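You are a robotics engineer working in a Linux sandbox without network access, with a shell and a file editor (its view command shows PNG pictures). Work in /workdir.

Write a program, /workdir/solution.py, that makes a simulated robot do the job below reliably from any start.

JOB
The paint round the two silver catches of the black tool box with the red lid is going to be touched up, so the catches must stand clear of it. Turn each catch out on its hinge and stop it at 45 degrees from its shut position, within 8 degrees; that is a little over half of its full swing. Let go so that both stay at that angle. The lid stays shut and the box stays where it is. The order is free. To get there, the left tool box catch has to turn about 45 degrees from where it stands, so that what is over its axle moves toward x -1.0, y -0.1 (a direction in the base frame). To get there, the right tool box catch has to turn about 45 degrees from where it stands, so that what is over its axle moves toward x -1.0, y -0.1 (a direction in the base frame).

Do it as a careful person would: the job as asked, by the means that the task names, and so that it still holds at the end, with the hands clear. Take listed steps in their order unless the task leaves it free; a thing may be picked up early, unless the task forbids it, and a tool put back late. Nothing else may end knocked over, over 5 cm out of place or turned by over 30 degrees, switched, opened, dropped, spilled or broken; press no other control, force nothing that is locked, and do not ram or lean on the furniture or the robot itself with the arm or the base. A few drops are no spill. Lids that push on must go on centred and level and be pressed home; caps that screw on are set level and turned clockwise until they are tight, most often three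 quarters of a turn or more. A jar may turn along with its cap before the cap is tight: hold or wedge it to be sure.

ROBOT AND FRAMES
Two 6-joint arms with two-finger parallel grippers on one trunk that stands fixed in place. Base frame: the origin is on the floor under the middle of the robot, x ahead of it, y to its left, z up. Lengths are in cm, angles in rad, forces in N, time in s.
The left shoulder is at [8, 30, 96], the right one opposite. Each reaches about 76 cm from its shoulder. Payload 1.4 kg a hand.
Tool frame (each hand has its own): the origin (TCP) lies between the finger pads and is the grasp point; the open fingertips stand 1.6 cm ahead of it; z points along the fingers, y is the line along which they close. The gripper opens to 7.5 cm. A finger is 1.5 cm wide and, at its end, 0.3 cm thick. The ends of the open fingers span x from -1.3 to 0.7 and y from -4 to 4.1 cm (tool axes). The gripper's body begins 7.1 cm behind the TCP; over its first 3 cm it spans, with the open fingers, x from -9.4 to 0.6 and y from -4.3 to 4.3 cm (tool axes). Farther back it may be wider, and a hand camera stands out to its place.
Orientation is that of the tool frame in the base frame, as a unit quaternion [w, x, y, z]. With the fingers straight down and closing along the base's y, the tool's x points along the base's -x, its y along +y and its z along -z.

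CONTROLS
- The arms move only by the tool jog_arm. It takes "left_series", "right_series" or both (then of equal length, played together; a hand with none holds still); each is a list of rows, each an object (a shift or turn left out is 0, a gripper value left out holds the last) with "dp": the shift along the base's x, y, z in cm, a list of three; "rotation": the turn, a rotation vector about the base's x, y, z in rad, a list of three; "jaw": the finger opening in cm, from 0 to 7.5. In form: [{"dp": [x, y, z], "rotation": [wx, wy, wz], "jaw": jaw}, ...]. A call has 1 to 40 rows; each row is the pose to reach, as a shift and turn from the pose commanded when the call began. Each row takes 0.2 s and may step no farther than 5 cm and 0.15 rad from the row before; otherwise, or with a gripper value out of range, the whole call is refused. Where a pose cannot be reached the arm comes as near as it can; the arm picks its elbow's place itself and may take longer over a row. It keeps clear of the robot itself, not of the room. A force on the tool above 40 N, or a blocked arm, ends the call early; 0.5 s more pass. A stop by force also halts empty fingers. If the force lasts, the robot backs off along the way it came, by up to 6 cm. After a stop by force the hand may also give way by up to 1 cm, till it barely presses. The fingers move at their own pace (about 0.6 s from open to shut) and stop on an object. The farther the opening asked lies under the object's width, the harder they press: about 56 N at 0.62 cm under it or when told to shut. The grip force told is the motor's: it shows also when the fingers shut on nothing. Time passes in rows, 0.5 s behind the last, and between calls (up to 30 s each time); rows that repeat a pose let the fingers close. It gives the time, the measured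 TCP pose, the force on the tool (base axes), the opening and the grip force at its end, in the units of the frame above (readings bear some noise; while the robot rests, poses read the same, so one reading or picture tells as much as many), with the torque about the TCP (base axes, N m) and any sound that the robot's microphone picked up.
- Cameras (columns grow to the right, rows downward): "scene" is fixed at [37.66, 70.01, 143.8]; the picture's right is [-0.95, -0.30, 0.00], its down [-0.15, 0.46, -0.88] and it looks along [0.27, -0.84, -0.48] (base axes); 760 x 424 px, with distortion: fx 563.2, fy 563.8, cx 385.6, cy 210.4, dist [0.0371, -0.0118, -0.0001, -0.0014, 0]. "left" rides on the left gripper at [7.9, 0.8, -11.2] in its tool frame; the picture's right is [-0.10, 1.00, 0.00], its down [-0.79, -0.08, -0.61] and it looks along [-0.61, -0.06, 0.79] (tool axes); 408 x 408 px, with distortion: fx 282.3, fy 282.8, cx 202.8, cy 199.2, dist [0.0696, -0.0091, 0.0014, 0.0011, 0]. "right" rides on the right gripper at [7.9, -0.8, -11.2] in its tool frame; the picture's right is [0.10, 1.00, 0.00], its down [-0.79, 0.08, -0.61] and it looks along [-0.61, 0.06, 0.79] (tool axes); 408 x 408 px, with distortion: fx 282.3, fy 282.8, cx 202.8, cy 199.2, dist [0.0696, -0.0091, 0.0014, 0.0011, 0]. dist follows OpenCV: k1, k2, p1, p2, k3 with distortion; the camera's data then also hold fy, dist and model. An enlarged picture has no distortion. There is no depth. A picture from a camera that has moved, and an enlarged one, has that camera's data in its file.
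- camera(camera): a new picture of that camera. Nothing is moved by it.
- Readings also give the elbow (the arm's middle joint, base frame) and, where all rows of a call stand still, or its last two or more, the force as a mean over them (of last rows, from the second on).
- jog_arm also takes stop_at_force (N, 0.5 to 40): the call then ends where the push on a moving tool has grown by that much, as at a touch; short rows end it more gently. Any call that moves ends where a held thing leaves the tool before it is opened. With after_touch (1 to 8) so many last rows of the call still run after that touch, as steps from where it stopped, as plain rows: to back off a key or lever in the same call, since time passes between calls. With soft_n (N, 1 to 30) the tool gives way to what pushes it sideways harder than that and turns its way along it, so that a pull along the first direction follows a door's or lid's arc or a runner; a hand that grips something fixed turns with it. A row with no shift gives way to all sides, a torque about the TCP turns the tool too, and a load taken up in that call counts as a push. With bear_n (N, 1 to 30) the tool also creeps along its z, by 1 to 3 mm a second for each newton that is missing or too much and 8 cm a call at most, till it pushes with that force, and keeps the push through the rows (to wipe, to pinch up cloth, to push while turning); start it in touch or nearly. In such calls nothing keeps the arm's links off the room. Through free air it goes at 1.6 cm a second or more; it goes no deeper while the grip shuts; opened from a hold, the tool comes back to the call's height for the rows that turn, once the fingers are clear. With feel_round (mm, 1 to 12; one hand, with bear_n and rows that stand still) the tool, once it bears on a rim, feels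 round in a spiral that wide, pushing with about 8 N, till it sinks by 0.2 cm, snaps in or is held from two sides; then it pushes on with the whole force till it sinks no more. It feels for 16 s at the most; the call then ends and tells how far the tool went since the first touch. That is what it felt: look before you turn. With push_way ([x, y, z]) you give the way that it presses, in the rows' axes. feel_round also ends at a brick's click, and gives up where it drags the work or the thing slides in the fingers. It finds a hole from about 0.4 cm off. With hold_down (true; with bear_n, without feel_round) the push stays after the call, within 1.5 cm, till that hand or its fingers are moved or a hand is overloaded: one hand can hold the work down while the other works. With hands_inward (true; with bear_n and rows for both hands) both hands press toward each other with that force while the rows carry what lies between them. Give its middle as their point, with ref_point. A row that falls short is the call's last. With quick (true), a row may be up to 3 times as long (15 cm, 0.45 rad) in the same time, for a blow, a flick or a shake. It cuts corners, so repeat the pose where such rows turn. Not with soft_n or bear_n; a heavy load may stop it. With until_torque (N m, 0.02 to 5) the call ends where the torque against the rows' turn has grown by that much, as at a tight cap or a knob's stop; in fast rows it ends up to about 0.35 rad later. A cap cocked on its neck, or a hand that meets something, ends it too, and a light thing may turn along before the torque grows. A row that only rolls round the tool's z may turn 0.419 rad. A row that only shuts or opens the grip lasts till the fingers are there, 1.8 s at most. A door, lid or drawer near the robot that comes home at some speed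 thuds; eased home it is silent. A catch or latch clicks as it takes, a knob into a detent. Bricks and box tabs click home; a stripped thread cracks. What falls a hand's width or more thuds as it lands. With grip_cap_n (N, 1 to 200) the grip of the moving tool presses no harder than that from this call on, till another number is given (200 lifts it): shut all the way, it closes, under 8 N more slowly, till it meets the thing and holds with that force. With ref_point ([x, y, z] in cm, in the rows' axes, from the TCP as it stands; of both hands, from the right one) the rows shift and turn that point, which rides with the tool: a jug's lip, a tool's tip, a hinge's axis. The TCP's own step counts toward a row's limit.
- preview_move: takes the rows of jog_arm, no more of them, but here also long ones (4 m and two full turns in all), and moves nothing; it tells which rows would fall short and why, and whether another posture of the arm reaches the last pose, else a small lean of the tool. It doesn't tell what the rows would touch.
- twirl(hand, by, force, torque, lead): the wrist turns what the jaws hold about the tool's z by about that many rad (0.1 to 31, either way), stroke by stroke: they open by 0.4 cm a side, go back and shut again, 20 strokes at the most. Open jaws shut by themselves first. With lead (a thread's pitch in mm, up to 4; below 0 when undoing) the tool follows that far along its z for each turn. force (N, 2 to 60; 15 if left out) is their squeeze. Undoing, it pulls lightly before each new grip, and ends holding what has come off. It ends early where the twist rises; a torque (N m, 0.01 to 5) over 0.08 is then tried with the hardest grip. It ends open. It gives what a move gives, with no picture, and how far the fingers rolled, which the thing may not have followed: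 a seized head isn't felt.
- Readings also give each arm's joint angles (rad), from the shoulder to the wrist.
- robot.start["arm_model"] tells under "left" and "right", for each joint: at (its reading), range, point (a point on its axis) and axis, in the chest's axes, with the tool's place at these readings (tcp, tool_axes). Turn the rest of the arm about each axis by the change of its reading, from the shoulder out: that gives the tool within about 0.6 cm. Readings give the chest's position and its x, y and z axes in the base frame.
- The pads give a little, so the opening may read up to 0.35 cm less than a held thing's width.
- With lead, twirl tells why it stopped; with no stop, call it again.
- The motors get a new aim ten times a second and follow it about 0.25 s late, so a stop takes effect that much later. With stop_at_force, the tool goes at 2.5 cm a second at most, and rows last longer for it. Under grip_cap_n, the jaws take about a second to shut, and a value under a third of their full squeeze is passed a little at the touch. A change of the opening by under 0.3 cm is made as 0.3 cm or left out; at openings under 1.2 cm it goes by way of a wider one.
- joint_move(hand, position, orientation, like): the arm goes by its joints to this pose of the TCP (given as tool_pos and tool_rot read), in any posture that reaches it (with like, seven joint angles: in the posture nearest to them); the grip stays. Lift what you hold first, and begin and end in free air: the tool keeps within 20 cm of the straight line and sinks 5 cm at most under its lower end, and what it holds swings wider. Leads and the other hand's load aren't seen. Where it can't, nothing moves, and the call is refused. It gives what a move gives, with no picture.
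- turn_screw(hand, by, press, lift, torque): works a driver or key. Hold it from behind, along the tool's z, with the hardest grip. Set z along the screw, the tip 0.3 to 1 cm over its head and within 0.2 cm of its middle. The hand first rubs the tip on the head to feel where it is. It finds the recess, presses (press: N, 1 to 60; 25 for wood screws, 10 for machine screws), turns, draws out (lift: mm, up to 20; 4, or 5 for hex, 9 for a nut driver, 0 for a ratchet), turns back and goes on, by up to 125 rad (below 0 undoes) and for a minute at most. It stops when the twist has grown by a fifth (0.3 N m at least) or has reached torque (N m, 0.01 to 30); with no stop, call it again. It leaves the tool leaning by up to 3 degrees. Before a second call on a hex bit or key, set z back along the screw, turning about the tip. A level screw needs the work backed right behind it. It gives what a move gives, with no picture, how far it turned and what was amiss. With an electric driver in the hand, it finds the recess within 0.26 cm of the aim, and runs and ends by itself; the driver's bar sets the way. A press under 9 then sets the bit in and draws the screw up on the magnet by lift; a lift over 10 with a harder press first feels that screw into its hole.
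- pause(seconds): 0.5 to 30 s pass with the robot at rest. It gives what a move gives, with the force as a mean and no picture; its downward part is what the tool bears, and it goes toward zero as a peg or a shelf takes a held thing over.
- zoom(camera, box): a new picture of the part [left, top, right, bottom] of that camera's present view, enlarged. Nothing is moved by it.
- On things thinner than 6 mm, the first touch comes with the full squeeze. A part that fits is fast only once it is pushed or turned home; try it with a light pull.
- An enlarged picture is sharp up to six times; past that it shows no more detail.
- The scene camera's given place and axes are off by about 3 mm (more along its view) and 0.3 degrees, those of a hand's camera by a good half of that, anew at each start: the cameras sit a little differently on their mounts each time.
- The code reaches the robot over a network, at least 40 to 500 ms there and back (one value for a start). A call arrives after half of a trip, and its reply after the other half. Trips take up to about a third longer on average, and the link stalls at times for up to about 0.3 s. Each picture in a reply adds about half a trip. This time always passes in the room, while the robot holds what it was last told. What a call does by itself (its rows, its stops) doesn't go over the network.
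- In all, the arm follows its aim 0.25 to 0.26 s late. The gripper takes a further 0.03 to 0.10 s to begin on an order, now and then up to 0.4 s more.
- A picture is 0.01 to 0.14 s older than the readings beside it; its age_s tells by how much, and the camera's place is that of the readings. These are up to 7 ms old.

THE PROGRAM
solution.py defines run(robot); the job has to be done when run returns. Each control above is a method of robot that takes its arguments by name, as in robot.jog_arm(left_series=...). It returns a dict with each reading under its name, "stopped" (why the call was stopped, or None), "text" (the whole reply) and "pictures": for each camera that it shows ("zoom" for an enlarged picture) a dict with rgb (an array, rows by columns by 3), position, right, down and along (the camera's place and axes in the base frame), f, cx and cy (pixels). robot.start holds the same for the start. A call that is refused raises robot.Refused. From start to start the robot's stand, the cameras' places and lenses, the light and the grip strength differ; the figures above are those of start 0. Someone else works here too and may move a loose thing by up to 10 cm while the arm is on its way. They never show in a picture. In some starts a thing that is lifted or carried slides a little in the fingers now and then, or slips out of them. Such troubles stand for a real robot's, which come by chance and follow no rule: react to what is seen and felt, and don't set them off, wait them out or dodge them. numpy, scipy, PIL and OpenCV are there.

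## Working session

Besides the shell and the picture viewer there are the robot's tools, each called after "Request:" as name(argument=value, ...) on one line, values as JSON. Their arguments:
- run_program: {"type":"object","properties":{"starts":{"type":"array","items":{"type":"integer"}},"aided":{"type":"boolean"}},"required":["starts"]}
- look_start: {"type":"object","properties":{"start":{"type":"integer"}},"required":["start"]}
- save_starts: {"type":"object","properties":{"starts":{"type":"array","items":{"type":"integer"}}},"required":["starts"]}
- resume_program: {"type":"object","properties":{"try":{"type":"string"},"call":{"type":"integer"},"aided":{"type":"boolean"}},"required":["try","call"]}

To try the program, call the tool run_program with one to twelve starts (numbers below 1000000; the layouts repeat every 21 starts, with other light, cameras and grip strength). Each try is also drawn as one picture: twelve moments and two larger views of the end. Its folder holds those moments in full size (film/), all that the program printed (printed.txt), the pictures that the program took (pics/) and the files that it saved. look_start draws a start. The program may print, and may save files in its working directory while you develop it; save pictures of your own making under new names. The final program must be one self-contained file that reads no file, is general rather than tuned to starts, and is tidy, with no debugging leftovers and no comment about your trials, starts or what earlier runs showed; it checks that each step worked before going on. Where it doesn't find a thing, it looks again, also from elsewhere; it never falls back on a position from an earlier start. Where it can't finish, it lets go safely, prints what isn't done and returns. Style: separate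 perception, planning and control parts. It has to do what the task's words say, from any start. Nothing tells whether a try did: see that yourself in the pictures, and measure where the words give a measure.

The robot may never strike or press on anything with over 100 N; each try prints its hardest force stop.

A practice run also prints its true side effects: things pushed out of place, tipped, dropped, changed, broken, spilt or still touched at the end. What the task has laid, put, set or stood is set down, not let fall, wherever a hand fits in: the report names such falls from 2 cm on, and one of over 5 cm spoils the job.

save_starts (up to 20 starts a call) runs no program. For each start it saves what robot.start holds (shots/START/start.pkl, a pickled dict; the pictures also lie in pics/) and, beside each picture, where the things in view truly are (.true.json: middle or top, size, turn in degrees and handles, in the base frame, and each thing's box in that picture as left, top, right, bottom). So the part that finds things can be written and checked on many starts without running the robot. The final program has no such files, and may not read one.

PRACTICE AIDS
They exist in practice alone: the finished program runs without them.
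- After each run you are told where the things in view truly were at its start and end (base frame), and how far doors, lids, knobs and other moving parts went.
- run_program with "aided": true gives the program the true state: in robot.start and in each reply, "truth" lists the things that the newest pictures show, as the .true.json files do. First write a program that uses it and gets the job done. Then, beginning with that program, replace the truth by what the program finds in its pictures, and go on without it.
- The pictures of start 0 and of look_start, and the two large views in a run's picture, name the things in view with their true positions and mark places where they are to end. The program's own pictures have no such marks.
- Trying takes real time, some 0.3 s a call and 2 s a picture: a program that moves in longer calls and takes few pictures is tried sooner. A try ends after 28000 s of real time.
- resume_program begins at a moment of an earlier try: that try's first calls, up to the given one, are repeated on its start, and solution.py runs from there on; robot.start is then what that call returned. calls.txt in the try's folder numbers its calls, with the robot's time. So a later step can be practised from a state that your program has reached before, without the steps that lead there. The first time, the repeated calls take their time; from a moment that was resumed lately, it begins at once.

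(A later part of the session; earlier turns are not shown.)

```bash
cd /workdir && cat dev/part2.py && cat dev/debug.py
```

```text
# ----------------------------------------------------------------------------------------------
# Planning: poses of the tool in the box frame
# ----------------------------------------------------------------------------------------------

GOAL = np.radians(45)
TOLERANCE = np.radians(8)
GOOD_ENOUGH = np.radians(3.5)
STROKE = np.radians(12)
PINCH_STANDOFF = 0.8
PINCH_WINDOW = np.array([0.3, 0.35, 0.25])
APPROACH_STANDOFFS = (5.5, 2.2, 0.0)


@dataclass(frozen=True)
class Pinch:
    """How far from the hinge and how hard the plate is pinched.

    It is held above the lid's ledge, which is wider, and so lightly that it swivels between the
    pads: the box is loose, and a stiff grip would drag it along.
    """
    radius: float = 5.6
    force: float = 5.0

    def adjusted(self, higher, harder):
        return Pinch(float(np.clip(self.radius + higher, 5.1, 6.1)), float(np.clip(self.force + harder, 3, 8)))

    def point(self, side, angle):
        return swing(angle) @ [(PLATE_FRONT + PLATE_BACK) / 2, CATCH_Y[side], self.radius]

    def pose(self, side, angle, attitude, standoff=0.0):
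        return Pose(attitude, self.point(side, angle) - (PINCH_STANDOFF + standoff) * attitude[:, 2])

    def arc(self, side, start, end):
        """Shifts that carry the pinched point round the hinge from one angle to another."""
        count = int(np.ceil(abs(end - start) / np.radians(2.5)))
        return [self.point(side, angle) - self.point(side, start) for angle in np.linspace(start, end, count + 1)[1:]]


def attitude(pitch, yaw=0.0):
    """The fingers point ahead, pitched down and turned left by these angles, and close sideways."""
    return turn([0, 0, yaw]) @ turn([0, np.pi / 2 + pitch, 0])


def pinch_attitudes(side):
    """Square to the box first, then leaning more and more into line with the arm to reach farther."""
    inward = -1 if side == "left" else 1
    return [attitude(-lean, inward * lean) for lean in (0.0, 0.06, 0.12)]


def viewpoints(side):
    """A far and a near pose from which the hand's camera sees the catch and the box round it."""
    return [Pose(attitude(0.35), np.array([-16.0, CATCH_Y[side], 4.0])),
            Pose(attitude(0.1), np.array([-10.0, CATCH_Y[side], 3.5]))]


def search_poses(home):
    """Poses in the base frame, above a hand's resting place, from which its camera looks round ahead."""
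    return [Pose(attitude(0.9, yaw), home.pos + [0.0, 0.0, 15.0]) for yaw in (0.0, 0.5, -0.5)]


def straight_line(start, goal, step):
    """Poses from the start to the goal, evenly spaced so that each fits into one row of a move."""
    shift, rotation = goal.pos - start.pos, turn_vector(goal.rot @ start.rot.T)
    count = int(np.clip(np.ceil(max(np.linalg.norm(shift) / step, np.linalg.norm(rotation) / 0.1)), 1, 38))
    return [Pose(turn(share * rotation) @ start.rot, start.pos + share * shift)
            for share in np.arange(1, count + 1) / count]


# ----------------------------------------------------------------------------------------------
# Control
# ----------------------------------------------------------------------------------------------

OPEN_GAP = 7.5
ATTEMPTS = 6


class Trouble(Exception):
    """A step did not work; higher and harder tell how to change the pinch for the next attempt."""

    def __init__(self, what, higher=0.0, harder=0.0):
        super().__init__(what)
        self.higher, self.harder = higher, harder


class Lost(Trouble):
    """The box is not where it was last seen."""


class Hand:
    """One arm with its gripper and camera. It keeps the error of its readings, as last seen."""

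    def __init__(self, robot, side):
        self.robot, self.side = robot, side
        self.take_readings(robot.start)
        self.home = self.reported
        self.mount = self.home.inverse() @ View(robot.start["pictures"][side]).camera
        self.correct(self.reported)

    def take_readings(self, reply):
        w, x, y, z = reply[f"{self.side}_tool_rot"]
        self.reported = Pose(Rotation.from_quat([x, y, z, w]).as_matrix(), np.array(reply[f"{self.side}_tool_pos"]))
        self.gap = reply[f"{self.side}_finger_gap"]

    def correct(self, seen):
        """Note that the tool is truly at this pose."""
        self.offset, self.tilt = seen.pos - self.reported.pos, seen.rot @ self.reported.rot.T

    @property
    def pose(self):
        return Pose(self.tilt @ self.reported.rot, self.reported.pos + self.offset)

    def rows(self, poses):
        here = self.pose
        return [{"dp": (pose.pos - here.pos).tolist(), "rotation": turn_vector(pose.rot @ here.rot.T).tolist()}
                for pose in poses]

    def jog(self, rows, **options):
        reply = self.robot.jog_arm(**{f"{self.side}_series": rows + rows[-1:]}, **options)
        self.take_readings(reply)
        if reply["stopped"]:
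            raise Trouble(f"the arm was stopped: {reply['stopped']}")

    def move(self, goal):
        self.jog(self.rows(straight_line(self.pose, goal, 3.0)))

    def creep(self, goal):
        self.jog(self.rows(straight_line(self.pose, goal, 0.5)), stop_at_force=15)

    def shift(self, shifts):
        self.jog([{"dp": shift.tolist()} for shift in shifts])

    def reaches(self, goal):
        reply = self.robot.preview_move(**{f"{self.side}_series": self.rows([goal])})
        return "fall short" not in reply["text"]

    def shut(self, force):
        self.jog([{"jaw": 0.0}] * 3, grip_cap_n=force)

    def open(self):
        if self.gap < OPEN_GAP - 0.3:
            self.jog([{"jaw": OPEN_GAP}] * 3)

    def go_home(self):
        self.correct(self.reported)
        if np.linalg.norm(self.pose.pos - self.home.pos) > 3:
            self.move(self.home)

    def view(self):
        view = View(self.robot.camera(camera=self.side)["pictures"][self.side])
        self.reported = view.camera @ self.mount.inverse()
        view.mask_gripper(self.reported, self.gap)
        return view


class Job:
    """Sets the catches one after the other, each with the hand on its side."""

    def __init__(self, robot):
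        self.robot = robot
        self.hands = {side: Hand(robot, side) for side in SIDES}
        self.angles = dict.fromkeys(SIDES, 0.0)
        self.box = None

    def views(self):
        """Pictures to look for the box in: the scene camera's, then the hands' as they look round."""
        for _ in range(2):
            yield View(self.robot.camera(camera="scene")["pictures"]["scene"])
        for hand in self.hands.values():
            for pose in search_poses(hand.home):
                hand.move(pose)
                yield hand.view()

    def survey(self):
        """Find the box anew, from rest and back to rest."""
        self.rest()
        boxes = (find_box(view, self.angles) for view in self.views())
        self.box = next((box for box in boxes if box is not None), None)
        self.rest()
        if self.box is None:
            raise Lost("no camera shows the tool box")

    def look(self, hand):
        """Correct the hand's pose and its catch's angle by a new picture of its camera."""
        for _ in range(2):
            view = hand.view()
            fit = track(view, self.box.inverse() @ hand.pose @ hand.mount, self.angles, hand.side)
            seen = self.box @ fit.camera @ hand.mount.inverse()
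            plausible = (np.linalg.norm(seen.pos - hand.reported.pos) < 7
                         and np.linalg.norm(turn_vector(seen.rot @ hand.reported.rot.T)) < np.radians(14))
            if plausible and min(fit.share(BOX), fit.share(hand.side)) > 0.5:
                hand.correct(seen)
                self.angles = fit.angles
                return fit.angles[hand.side]
        raise Lost("the hand's camera does not show the catch where it should be")

    def measure(self, hand):
        """The angle of the free catch, as the mean of two views."""
        angles = []
        for pose in viewpoints(hand.side):
            hand.move(self.box @ pose)
            angles.append(self.look(hand))
        if np.ptp(angles) > TOLERANCE and min(abs(np.subtract(angles, GOAL))) < TOLERANCE:
            raise Trouble("two views disagree on the angle")
        return np.mean(angles)

    def pinch_error(self, hand, pinch, rot):
        """Where the tool is against where it should be to pinch the plate, in the box's axes."""
        return (self.box.inverse() @ hand.pose).pos - pinch.pose(hand.side, self.angles[hand.side], rot).pos

    def choose_attitude(self, hand, pinch):
        for spare_reach in (1.5, 0.0):
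            for rot in pinch_attitudes(hand.side):
                if hand.reaches(self.box @ pinch.pose(hand.side, self.angles[hand.side], rot, -spare_reach)):
                    return rot
        raise Trouble("the catch is out of reach")

    def approach(self, hand, pinch, rot):
        """Bring the open fingers to both sides of the plate's top, correcting by a look after each step."""
        for standoff in APPROACH_STANDOFFS + (0.0, 0.0):
            hand.creep(self.box @ pinch.pose(hand.side, self.angles[hand.side], rot, standoff))
            self.look(hand)
            if np.all(np.abs(self.pinch_error(hand, pinch, rot)) < PINCH_WINDOW):
                return
        raise Trouble("the fingers did not come to rest beside the plate")

    def check_hold(self, hand, pinch, rot):
        if hand.gap > PLATE_WIDTH + 0.4:
            raise Trouble("the fingers met something wider than the plate", higher=0.25)
        if hand.gap < PLATE_WIDTH - 0.5 or np.linalg.norm(self.pinch_error(hand, pinch, rot)) > 1.2:
            raise Trouble("the plate slipped from the fingers", higher=-0.2, harder=1.0)

    def draw_round(self, hand, pinch, rot):
        """Pinch the plate and swing it to the goal in short strokes, watching the angle and the box."""
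        hand.shut(pinch.force)
        angle = self.look(hand)
        self.check_hold(hand, pinch, rot)
        way, first_offset = np.sign(GOAL - angle), hand.offset
        for _ in range(10):
            rest = way * (GOAL - angle)
            if rest < np.radians(1.5):
                return
            arc = pinch.arc(hand.side, angle, angle + way * min(rest, STROKE))
            hand.shift([self.box.rot @ shift for shift in arc])
            angle = self.look(hand)
            if np.linalg.norm((hand.offset - first_offset)[:2]) > 0.7:
                raise Trouble("the box began to slide", higher=0.15, harder=-1.5)
            self.check_hold(hand, pinch, rot)
        raise Trouble("the catch does not follow the fingers", harder=1.0)

    def let_go(self, hand):
        """Open the fingers and draw them straight back, clear of the catch's swing."""
        hand.open()
        if self.box is not None:
            depth = (self.box.inverse() @ hand.pose).pos[0] + 9.0
            if depth > 0:
                hand.move(Pose(hand.pose.rot, hand.pose.pos + self.box.rot @ [-depth - 1.0, 0.0, 1.0]))

    def rest(self):
        for hand in self.hands.values():
            self.let_go(hand)
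            hand.go_home()

    def set_catch(self, side):
        """Work on one catch until it is measured to stand at the goal; returns the last angle measured."""
        hand, pinch, lost, angle = self.hands[side], Pinch(), True, None
        for attempts_left in range(ATTEMPTS, -1, -1):
            try:
                self.let_go(hand)
                if lost:
                    self.survey()
                    lost = False
                angle = self.measure(hand)
                if abs(angle - GOAL) < GOOD_ENOUGH or not attempts_left:
                    break
                angle = None
                rot = self.choose_attitude(hand, pinch)
                self.approach(hand, pinch, rot)
                self.draw_round(hand, pinch, rot)
            except (Trouble, self.robot.Refused) as trouble:
                print(f"{side} catch: {trouble}")
                if isinstance(trouble, Trouble):
                    pinch = pinch.adjusted(trouble.higher, trouble.harder)
                lost = lost or isinstance(trouble, Lost)
        return angle


def run(robot):
    job = Job(robot)
    angles = {side: job.set_catch(side) for side in SIDES}
    try:
        job.rest()
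    except (Trouble, robot.Refused) as trouble:
        print(f"The hands did not get back to rest: {trouble}")
    for side, angle in angles.items():
        if angle is None:
            print(f"NOT DONE: the {side} catch could not be set and measured.")
        else:
            verdict = "Done" if abs(angle - GOAL) < TOLERANCE else "NOT DONE"
            print(f"{verdict}: the {side} catch stands at {np.degrees(angle):.1f} degrees.")


# ---- development only ----
import pickle
np.set_printoptions(suppress=True,precision=2)
LOG=[]; LAST={}
_run=run; _track=track; _look=Job.look; _jog=Hand.jog; _choose=Job.choose_attitude
def track(view,camera,angles,side):
    f=_track(view,camera,angles,side); LAST['fit']=f
    o=LAST['cam']; tr={t['name'].split()[0]:t['now'] for t in o.get('truth',[]) if 'catch' in t['name']}
    LAST['tr']=(tr.get(side),[t['pivot'][:2] for t in o.get('truth',[]) if 'catch' in t['name']])
    LOG.append(dict(tag='',side=side,pic=o['pictures'][side],r=LAST[side],truth=tr,angles=dict(angles),guess=(camera.rot,camera.pos),fit=(f.camera.rot,f.camera.pos)))
    return f
def look(s,h):
    try: return _look(s,h)
    finally:
        f=LAST['fit']; print('   LOOK',h.side,(s.box.inverse()@h.pose).pos,'off',h.offset,np.degrees(turn_vector(h.tilt)),'ang %.1f'%np.degrees(f.angles[h.side]),'TRUE',*LAST['tr'],'%.2f %.2f'%(f.share(BOX),f.share(h.side)))
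Job.look=look
def choose(s,h,p):
    r=_choose(s,h,p); print('attitude',r[:,2]); return r
Job.choose_attitude=choose
class Spy:
    def __init__(s,r): s.r=r; s.start=r.start; s.Refused=r.Refused
    def camera(s,**k): o=s.r.camera(**k); LAST['cam']=o; return o
    def preview_move(s,**k): return s.r.preview_move(**k)
    def jog_arm(s,**k):
        o=s.r.jog_arm(**k); h='left' if 'left_series' in k else 'right'
        LAST[h]={a:b for a,b in o.items() if a!='pictures'}
        print('jog',h,np.array(k[h+'_series'][-1].get('dp',[])),o[h+'_tool_pos'],'F',o[h+'_contact_force'],'gap',o[h+'_finger_gap'],o[h+'_finger_force'],'q4',o[h+'_joint angles'][3],o['stopped'] or '')
        return o
def run(robot):
    try: _run(Spy(robot))
    finally: pickle.dump(LOG,open('log.pkl','wb'))
```

```bash
cd /workdir && cat runs/008_start3/printed.txt | cut -c1-260 | head -150
```

```text
jog left [ 20.74 -12.97   3.9 ] [60.24, 17.21, 92.73] F [-2.1, 1.5, 1.6] gap 7.5 0.0 q4 1.897 
   LOOK left [-16.81  10.99   3.81] off [-0.62 -0.15 -0.56] [-2.59 -2.14  1.25] ang 4.2 TRUE 0.0 [[76.3, 18.2], [77.8, -3.7]] 0.97 1.00
jog left [ 6.79  0.51 -0.31] [66.9, 17.73, 92.35] F [-4.1, 2.5, 1.2] gap 7.5 0.0 q4 1.726 
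   LOOK left [-10.02  10.82   3.57] off [-0.49 -0.39 -0.4 ] [-2.94 -2.14  1.09] ang 0.2 TRUE 0.0 [[76.3, 18.2], [77.8, -3.7]] 0.99 0.96
attitude [1. 0. 0.]
jog left [3.06 0.4  2.03] [69.99, 17.94, 94.27] F [-5.3, 0.2, 2.0] gap 7.5 0.1 q4 1.602 
   LOOK left [-6.93 10.89  5.59] off [-0.5  -0.28 -0.33] [-2.91 -1.72  0.59] ang 0.0 TRUE 0.0 [[76.3, 18.2], [77.8, -3.7]] 1.00 0.97
jog left [3.3  0.35 0.01] [73.35, 18.13, 94.83] F [-5.7, 1.6, 0.9] gap 7.5 0.0 q4 1.398 
   LOOK left [-3.6  10.91  6.17] off [-0.55 -0.21 -0.28] [-2.79 -1.2   0.23] ang 0.0 TRUE 0.0 [[76.3, 18.2], [77.8, -3.7]] 0.95 0.97
jog left [ 2.17  0.25 -0.57] [75.56, 18.55, 94.25] F [-6.6, 1.2, 1.5] gap 7.5 0.0 q4 1.243 
   LOOK left [-1.34 11.17  5.59] off [-0.53 -0.18 -0.29] [-2.74 -0.86  0.18] ang -0.0 TRUE 0.0 [[76.3, 18.2], [77.8, -3.7]] 0.77 1.00
jog left [] [75.59, 18.33, 94.04] F [-7.6, 1.9, 0.4] gap 3.99 5.3 q4 1.239 
   LOOK left [-1.3  10.88  5.38] off [-0.48 -0.28 -0.32] [-3.   -0.9   0.32] ang -0.1 TRUE 0.2 [[76.3, 18.3], [77.8, -3.7]] 0.83 0.88
jog left [-1.15 -0.08 -0.25] [74.98, 18.23, 94.04] F [7.9, -1.0, 0.0] gap 3.99 5.2 q4 1.297 
   LOOK left [-1.86 10.88  5.39] off [-0.46 -0.2  -0.28] [-2.96 -0.75  0.28] ang 5.9 TRUE 6.5 [[76.2, 18.3], [77.8, -3.7]] 0.88 0.93
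jog left [-1.12 -0.08 -0.37] [73.86, 18.04, 93.84] F [7.4, -2.7, 0.7] gap 3.99 5.4 q4 1.379 
   LOOK left [-2.95 10.88  5.24] off [-0.41 -0.11 -0.25] [-2.96 -0.66  0.38] ang 16.7 TRUE 19.2 [[76.2, 18.3], [77.7, -3.7]] 0.95 0.85
jog left [-1.03 -0.07 -0.57] [72.84, 17.93, 93.42] F [6.7, -1.3, -0.1] gap 4.0 5.2 q4 1.449 
   LOOK left [-3.98 10.89  4.89] off [-0.41 -0.07 -0.18] [-2.81 -0.22  0.17] ang 25.1 TRUE 31.5 [[76.2, 18.3], [77.7, -3.7]] 1.00 0.93
jog left [-0.93 -0.07 -0.71] [72.01, 17.91, 92.81] F [6.4, -0.3, -0.7] gap 3.99 5.2 q4 1.504 
   LOOK left [-4.96 10.88  4.27] off [-0.53 -0.16 -0.17] [-2.75  0.05 -0.14] ang 39.3 TRUE 42.9 [[76.2, 18.3], [77.7, -3.7]] 1.00 0.98
jog left [-0.37 -0.03 -0.42] [71.64, 17.94, 92.45] F [6.2, -1.3, 0.0] gap 3.99 5.0 q4 1.527 
   LOOK left [-5.35 10.88  3.91] off [-0.59 -0.18 -0.18] [-2.75  0.07 -0.22] ang 45.3 TRUE 48.4 [[76.2, 18.3], [77.7, -3.7]] 1.00 0.98
jog left [] [71.5, 18.08, 92.07] F [3.6, -1.2, -0.6] gap 7.49 0.2 q4 1.534 
jog left [-4.53 -0.33  1.  ] [66.82, 18.12, 91.48] F [4.5, -1.5, -1.5] gap 7.49 0.1 q4 1.787 
jog left [-5.83 -0.83  1.08] [60.96, 17.15, 92.97] F [3.0, -0.9, -1.7] gap 7.49 0.1 q4 1.873 
   LOOK left [-16.09  10.83   4.02] off [-0.61 -0.22 -0.58] [-2.54 -2.02  1.15] ang 46.4 TRUE 48.5 [[76.2, 18.3], [77.7, -3.7]] 0.99 0.84
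jog left [ 6.06  0.61 -0.52] [66.42, 17.76, 92.71] F [-7.3, 1.4, 2.6] gap 7.49 0.1 q4 1.749 
   LOOK left [-10.69  10.97   4.08] off [-0.69 -0.29 -0.27] [-2.66 -1.07  0.23] ang 46.4 TRUE 48.5 [[76.2, 18.3], [77.7, -3.7]] 0.97 0.92
jog left [-26.73  12.33  -4.26] [40.05, 30.11, 88.67] F [-2.6, -0.8, -1.2] gap 7.49 0.1 q4 1.621 
jog right [22.53 25.27  3.95] [61.64, -4.85, 92.45] F [-3.9, -2.9, 0.2] gap 7.5 0.0 q4 1.588 
   LOOK right [-17.41 -11.08   4.4 ] off [-1.15 -0.05  0.21] [ 0.64 -4.02  1.08] ang 1.5 TRUE 0.0 [[76.2, 18.3], [77.7, -3.7]] 0.96 0.99
jog right [ 7.39  0.59 -0.9 ] [68.88, -3.96, 91.77] F [-6.7, -4.1, 2.6] gap 7.5 0.0 q4 1.3 
   LOOK right [-10.2  -10.45   3.88] off [-1.26  0.21  0.37] [ 0.66 -4.28  0.24] ang -0.4 TRUE 0.0 [[76.2, 18.3], [77.7, -3.7]] 0.94 1.00
attitude [1.   0.06 0.06]
jog right [ 3.4  -0.69  1.34] [72.49, -4.59, 93.06] F [-6.1, -2.2, 1.1] gap 7.5 0.0 q4 1.19 
   LOOK right [ -6.89 -11.54   5.36] off [-1.44 -0.06  0.56] [ 0.45 -3.62  0.11] ang -0.6 TRUE 0.0 [[76.2, 18.3], [77.7, -3.7]] 0.95 0.93
jog right [3.31 0.6  0.07] [75.87, -4.06, 93.51] F [-7.5, -2.7, 1.4] gap 7.5 0.0 q4 0.876 
   LOOK right [ -3.64 -11.38   5.81] off [-1.59 -0.19  0.56] [ 0.19 -3.34  0.41] ang -0.5 TRUE 0.0 [[76.2, 18.3], [77.7, -3.7]] 0.78 0.97
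jog right [ 2.25  0.49 -0.26] [77.94, -3.58, 90.26] F [6.7, 3.7, -2.0] gap 7.5 0.0 q4 0.389 
   LOOK right [ -2.41 -11.18   3.64] off [-2.61 -0.44  1.01] [ 0.49 -3.31  0.05] ang -0.4 TRUE 0.0 [[76.4, 18.2], [78.1, -3.7]] 0.80 0.73
jog right [1.02 0.21 1.92] [78.5, -3.44, 95.89] F [-5.2, -1.4, 2.6] gap 7.5 0.1 q4 0.293 
   LOOK right [ -1.46 -10.92   4.03] off [-2.06 -0.19 -2.95] [-1.3   0.75  0.15] ang -0.4 TRUE 0.0 [[76.4, 18.2], [78.1, -3.7]] 0.82 0.82
jog right [ 0.1  -0.12  1.53] [78.29, -3.68, 91.47] F [-0.6, 0.5, -1.6] gap 7.5 0.0 q4 0.363 
   LOOK right [ -1.68 -10.84   6.5 ] off [-2.13  0.11  3.4 ] [ 1.25 -6.29 -0.9 ] ang -0.5 TRUE 0.0 [[76.6, 18.1], [78.7, -3.8]] 0.59 0.97
right catch: the fingers did not come to rest beside the plate
jog right [-8.3  -0.58  1.  ] [70.15, -4.65, 96.97] F [-8.6, -4.4, 0.4] gap 7.5 0.0 q4 1.377 
jog right [-6.09 -0.15 -8.05] [63.94, -5.11, 86.62] F [-4.6, -3.1, -0.9] gap 7.5 0.0 q4 1.363 
   LOOK right [-17.83 -11.53  -3.35] off [-3.54 -0.14 -1.23] [-0.96  1.65 -0.75] ang -0.3 TRUE 0.0 [[76.6, 18.1], [78.7, -3.8]] 0.99 1.00
jog right [7.77 1.07 6.85] [71.69, -3.39, 95.27] F [-0.7, -1.0, 0.8] gap 7.5 0.1 q4 1.178 
   LOOK right [-8.5  -9.83  7.53] off [-2.37  0.33  0.55] [ 0.25 -3.71 -1.2 ] ang 1.7 TRUE 0.0 [[76.6, 18.1], [78.7, -3.8]] 0.98 0.96
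attitude [1.   0.06 0.06]
jog right [ 1.54 -1.44 -2.33] [73.28, -4.81, 92.65] F [-5.6, -1.4, 2.0] gap 7.5 0.0 q4 1.15 
   LOOK right [ -7.08 -11.5    4.97] off [-2.43  0.2   0.56] [ 0.38 -3.64 -1.23] ang -0.4 TRUE 0.0 [[76.6, 18.1], [78.7, -3.8]] 0.93 0.93
jog right [3.49 0.56 0.46] [76.86, -4.16, 93.57] F [-7.6, -3.4, 1.0] gap 7.5 0.0 q4 0.778 
   LOOK right [ -3.64 -11.32   5.88] off [-2.58 -0.03  0.59] [ 0.17 -3.41 -1.12] ang -0.5 TRUE 0.0 [[76.6, 18.1], [78.7, -3.8]] 0.78 0.97
jog right [ 2.26  0.43 -0.32] [78.76, -4.0, 94.31] F [1.0, 0.3, 2.1] gap 7.5 0.0 q4 0.25 
   LOOK right [ -1.42 -11.06   6.13] off [-2.27  0.22  0.56] [ 0.01 -3.17 -1.57] ang -0.5 TRUE 0.0 [[76.8, 18.1], [79.1, -3.8]] 0.56 0.97
jog right [ 0.05  0.02 -0.57] [78.34, -4.16, 88.18] F [3.3, 2.6, -3.6] gap 7.5 0.2 q4 0.323 
   LOOK right [ -2.05 -11.21   4.07] off [-2.55  0.14  3.55] [ 1.44 -6.06 -1.26] ang -0.4 TRUE 0.0 [[76.8, 18.1], [79.1, -3.8]] 0.82 0.80
jog right [0.66 0.21 1.48] [78.72, -4.03, 91.92] F [-3.9, -1.8, 1.1] gap 7.5 0.2 q4 0.33 
   LOOK right [ -2.91 -11.49   4.42] off [-3.7  -0.31  0.54] [ 0.06 -2.86 -1.42] ang -0.4 TRUE 0.0 [[76.8, 18.1], [79.1, -3.8]] 0.74 0.82
right catch: the fingers did not come to rest beside the plate
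jog right [-7.08 -0.49  1.  ] [71.76, -4.73, 94.36] F [-9.3, -4.1, 1.7] gap 7.5 0.0 q4 1.278 
jog right [-6.13  0.34 -2.58] [64.65, -5.09, 87.58] F [-5.4, -2.6, -0.5] gap 7.5 0.1 q4 1.356 stopped in row 6 (right hand): the arm was blocked; the commanded pose is now the measured one
right catch: the arm was stopped: stopped in row 6 (right hand): the arm was blocked; the commanded pose is now the measured one
jog right [0.98 0.7  4.2 ] [65.94, -4.46, 91.22] F [0.0, -0.8, -3.1] gap 7.5 0.0 q4 1.299 
   LOOK right [-14.48 -10.37   3.36] off [-2.57  0.44  0.43] [ 0.42 -3.08 -0.45] ang 3.1 TRUE 0.0 [[76.8, 18.1], [79.1, -3.8]] 0.92 1.00
jog right [ 4.52 -0.32  0.14] [70.39, -4.31, 93.23] F [-3.2, -1.0, 1.1] gap 7.5 0.0 q4 1.248 
   LOOK right [-10.07 -10.29   5.28] off [-2.63  0.69  0.32] [ 0.57 -4.72 -1.95] ang -0.7 TRUE 0.0 [[76.8, 18.1], [79.1, -3.8]] 0.96 0.97
attitude [0.99 0.12 0.12]
jog right [ 3.4  -1.22 -0.43] [73.84, -5.51, 92.73] F [-6.2, -1.2, 1.5] gap 7.5 0.1 q4 1.169 
   LOOK right [ -7.05 -12.16   5.07] off [-2.89  0.25  0.61] [ 0.27 -3.54 -1.82] ang -0.6 TRUE 0.0 [[76.8, 18.1], [79.1, -3.8]] 0.89 0.88
jog right [3.48 1.04 0.18] [77.39, -4.39, 93.34] F [-6.8, -1.9, 1.1] gap 7.5 0.0 q4 0.784 
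   LOOK right [ -3.6  -11.55   5.65] off [-3.04 -0.02  0.56] [ 0.02 -3.22 -1.54] ang -0.6 TRUE 0.0 [[76.8, 18.1], [79.1, -3.8]] 0.74 0.89
jog right [ 2.22  0.61 -0.14] [79.01, -4.09, 90.41] F [-2.9, 0.5, 0.8] gap 7.5 0.1 q4 0.288 
   LOOK right [ -1.38 -11.     7.77] off [-2.64  0.28  4.  ] [ 0.8  -5.26 -2.35] ang 1.2 TRUE 0.0 [[77.0, 18.0], [79.6, -3.9]] 1.00 0.85
jog right [-0.13 -0.11 -2.28] [79.05, -4.01, 90.64] F [6.0, 3.4, -2.0] gap 7.5 0.1 q4 0.38 
   LOOK right [ -3.04 -11.27   6.27] off [-4.3  -0.12  2.62] [ 0.77 -5.6  -2.88] ang -0.7 TRUE 0.0 [[77.1, 17.9], [79.8, -3.9]] 0.59 0.91
jog right [ 1.69  0.29 -0.76] [79.18, -3.96, 90.97] F [-1.9, -1.0, 1.4] gap 7.5 0.0 q4 0.304 
   LOOK right [ -3.28 -11.34   3.37] off [-4.52 -0.19  0.56] [ 0.09 -2.48 -2.54] ang -0.3 TRUE 0.0 [[77.1, 17.9], [79.8, -3.9]] 0.81 0.68
right catch: the fingers did not come to rest beside the plate
jog right [-6.71 -0.47  1.  ] [72.37, -4.93, 92.26] F [-9.1, -4.7, 2.9] gap 7.5 0.1 q4 1.276 
jog right [-5.92  0.42 -0.5 ] [66.14, -4.93, 88.54] F [-5.7, -3.6, -1.0] gap 7.5 0.0 q4 1.283 
   LOOK right [-16.31 -10.56  -1.24] off [-4.6   0.54 -1.59] [-0.85  0.04 -2.55] ang 2.8 TRUE 0.0 [[77.1, 17.9], [79.8, -3.9]] 0.94 0.99
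jog right [6.32 0.   4.74] [72.68, -4.25, 95.48] F [-6.8, -2.5, 2.3] gap 7.5 0.1 q4 1.103 
   LOOK right [ -8.61 -10.22   7.69] off [-3.47  0.79  0.47] [ 0.33 -4.27 -3.26] ang 0.9 TRUE 0.0 [[77.1, 17.9], [79.8, -3.9]] 0.98 0.96
right catch: the catch is out of reach
jog right [-1.38 -0.1   1.  ] [71.57, -4.46, 94.66] F [7.3, 2.6, -1.7] gap 7.5 0.0 q4 1.192 
jog right [-6.17 -1.02 -2.81] [65.72, -5.75, 92.94] F [5.8, 1.9, -0.6] gap 7.5 0.0 q4 1.353 
   LOOK right [-15.34 -10.96   4.74] off [-3.16  1.1   0.07] [ 0.53 -4.76 -2.85] ang 0.7 TRUE 0.0 [[77.1, 17.9], [79.8, -3.9]] 0.97 1.00
jog right [ 5.33  0.33 -1.24] [70.28, -4.88, 92.56] F [-7.3, -2.8, 1.0] gap 7.5 0.1 q4 1.246 
   LOOK right [-10.93 -10.48   4.59] off [-3.34  1.05  0.29] [ 0.53 -4.78 -3.03] ang -0.7 TRUE 0.0 [[77.1, 17.9], [79.8, -3.9]] 0.86 0.97
right catch: the catch is out of reach
jog right [-5.02 -0.87 -0.59] [65.99, -6.15, 91.25] F [8.9, 3.8, -1.3] gap 7.5 0.0 q4 1.333 
   LOOK right [-15.33 -11.66   3.42] off [-3.35  0.8   0.48] [ 0.34 -3.18 -1.77] ang 2.9 TRUE 0.0 [[77.1, 17.9], [79.8, -3.9]] 0.97 1.00
jog right [5.27 1.03 0.08] [70.68, -4.9, 92.12] F [-5.7, -3.0, 1.1] gap 7.5 0.0 q4 1.236 
   LOOK right [-10.51 -10.63   4.2 ] off [-3.33  0.95  0.36] [ 0.58 -4.56 -3.04] ang -0.6 TRUE 0.0 [[77.1, 17.9], [79.8, -3.9]] 0.92 0.99
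jog right [-31.31 -25.06  -3.8 ] [39.91, -29.75, 88.28] F [-2.4, 0.2, 0.2] gap 7.5 0.0 q4 1.639 
Done: the left catch stands at 46.4 degrees.
NOT DONE: the right catch stands at 1.2 degrees.
```

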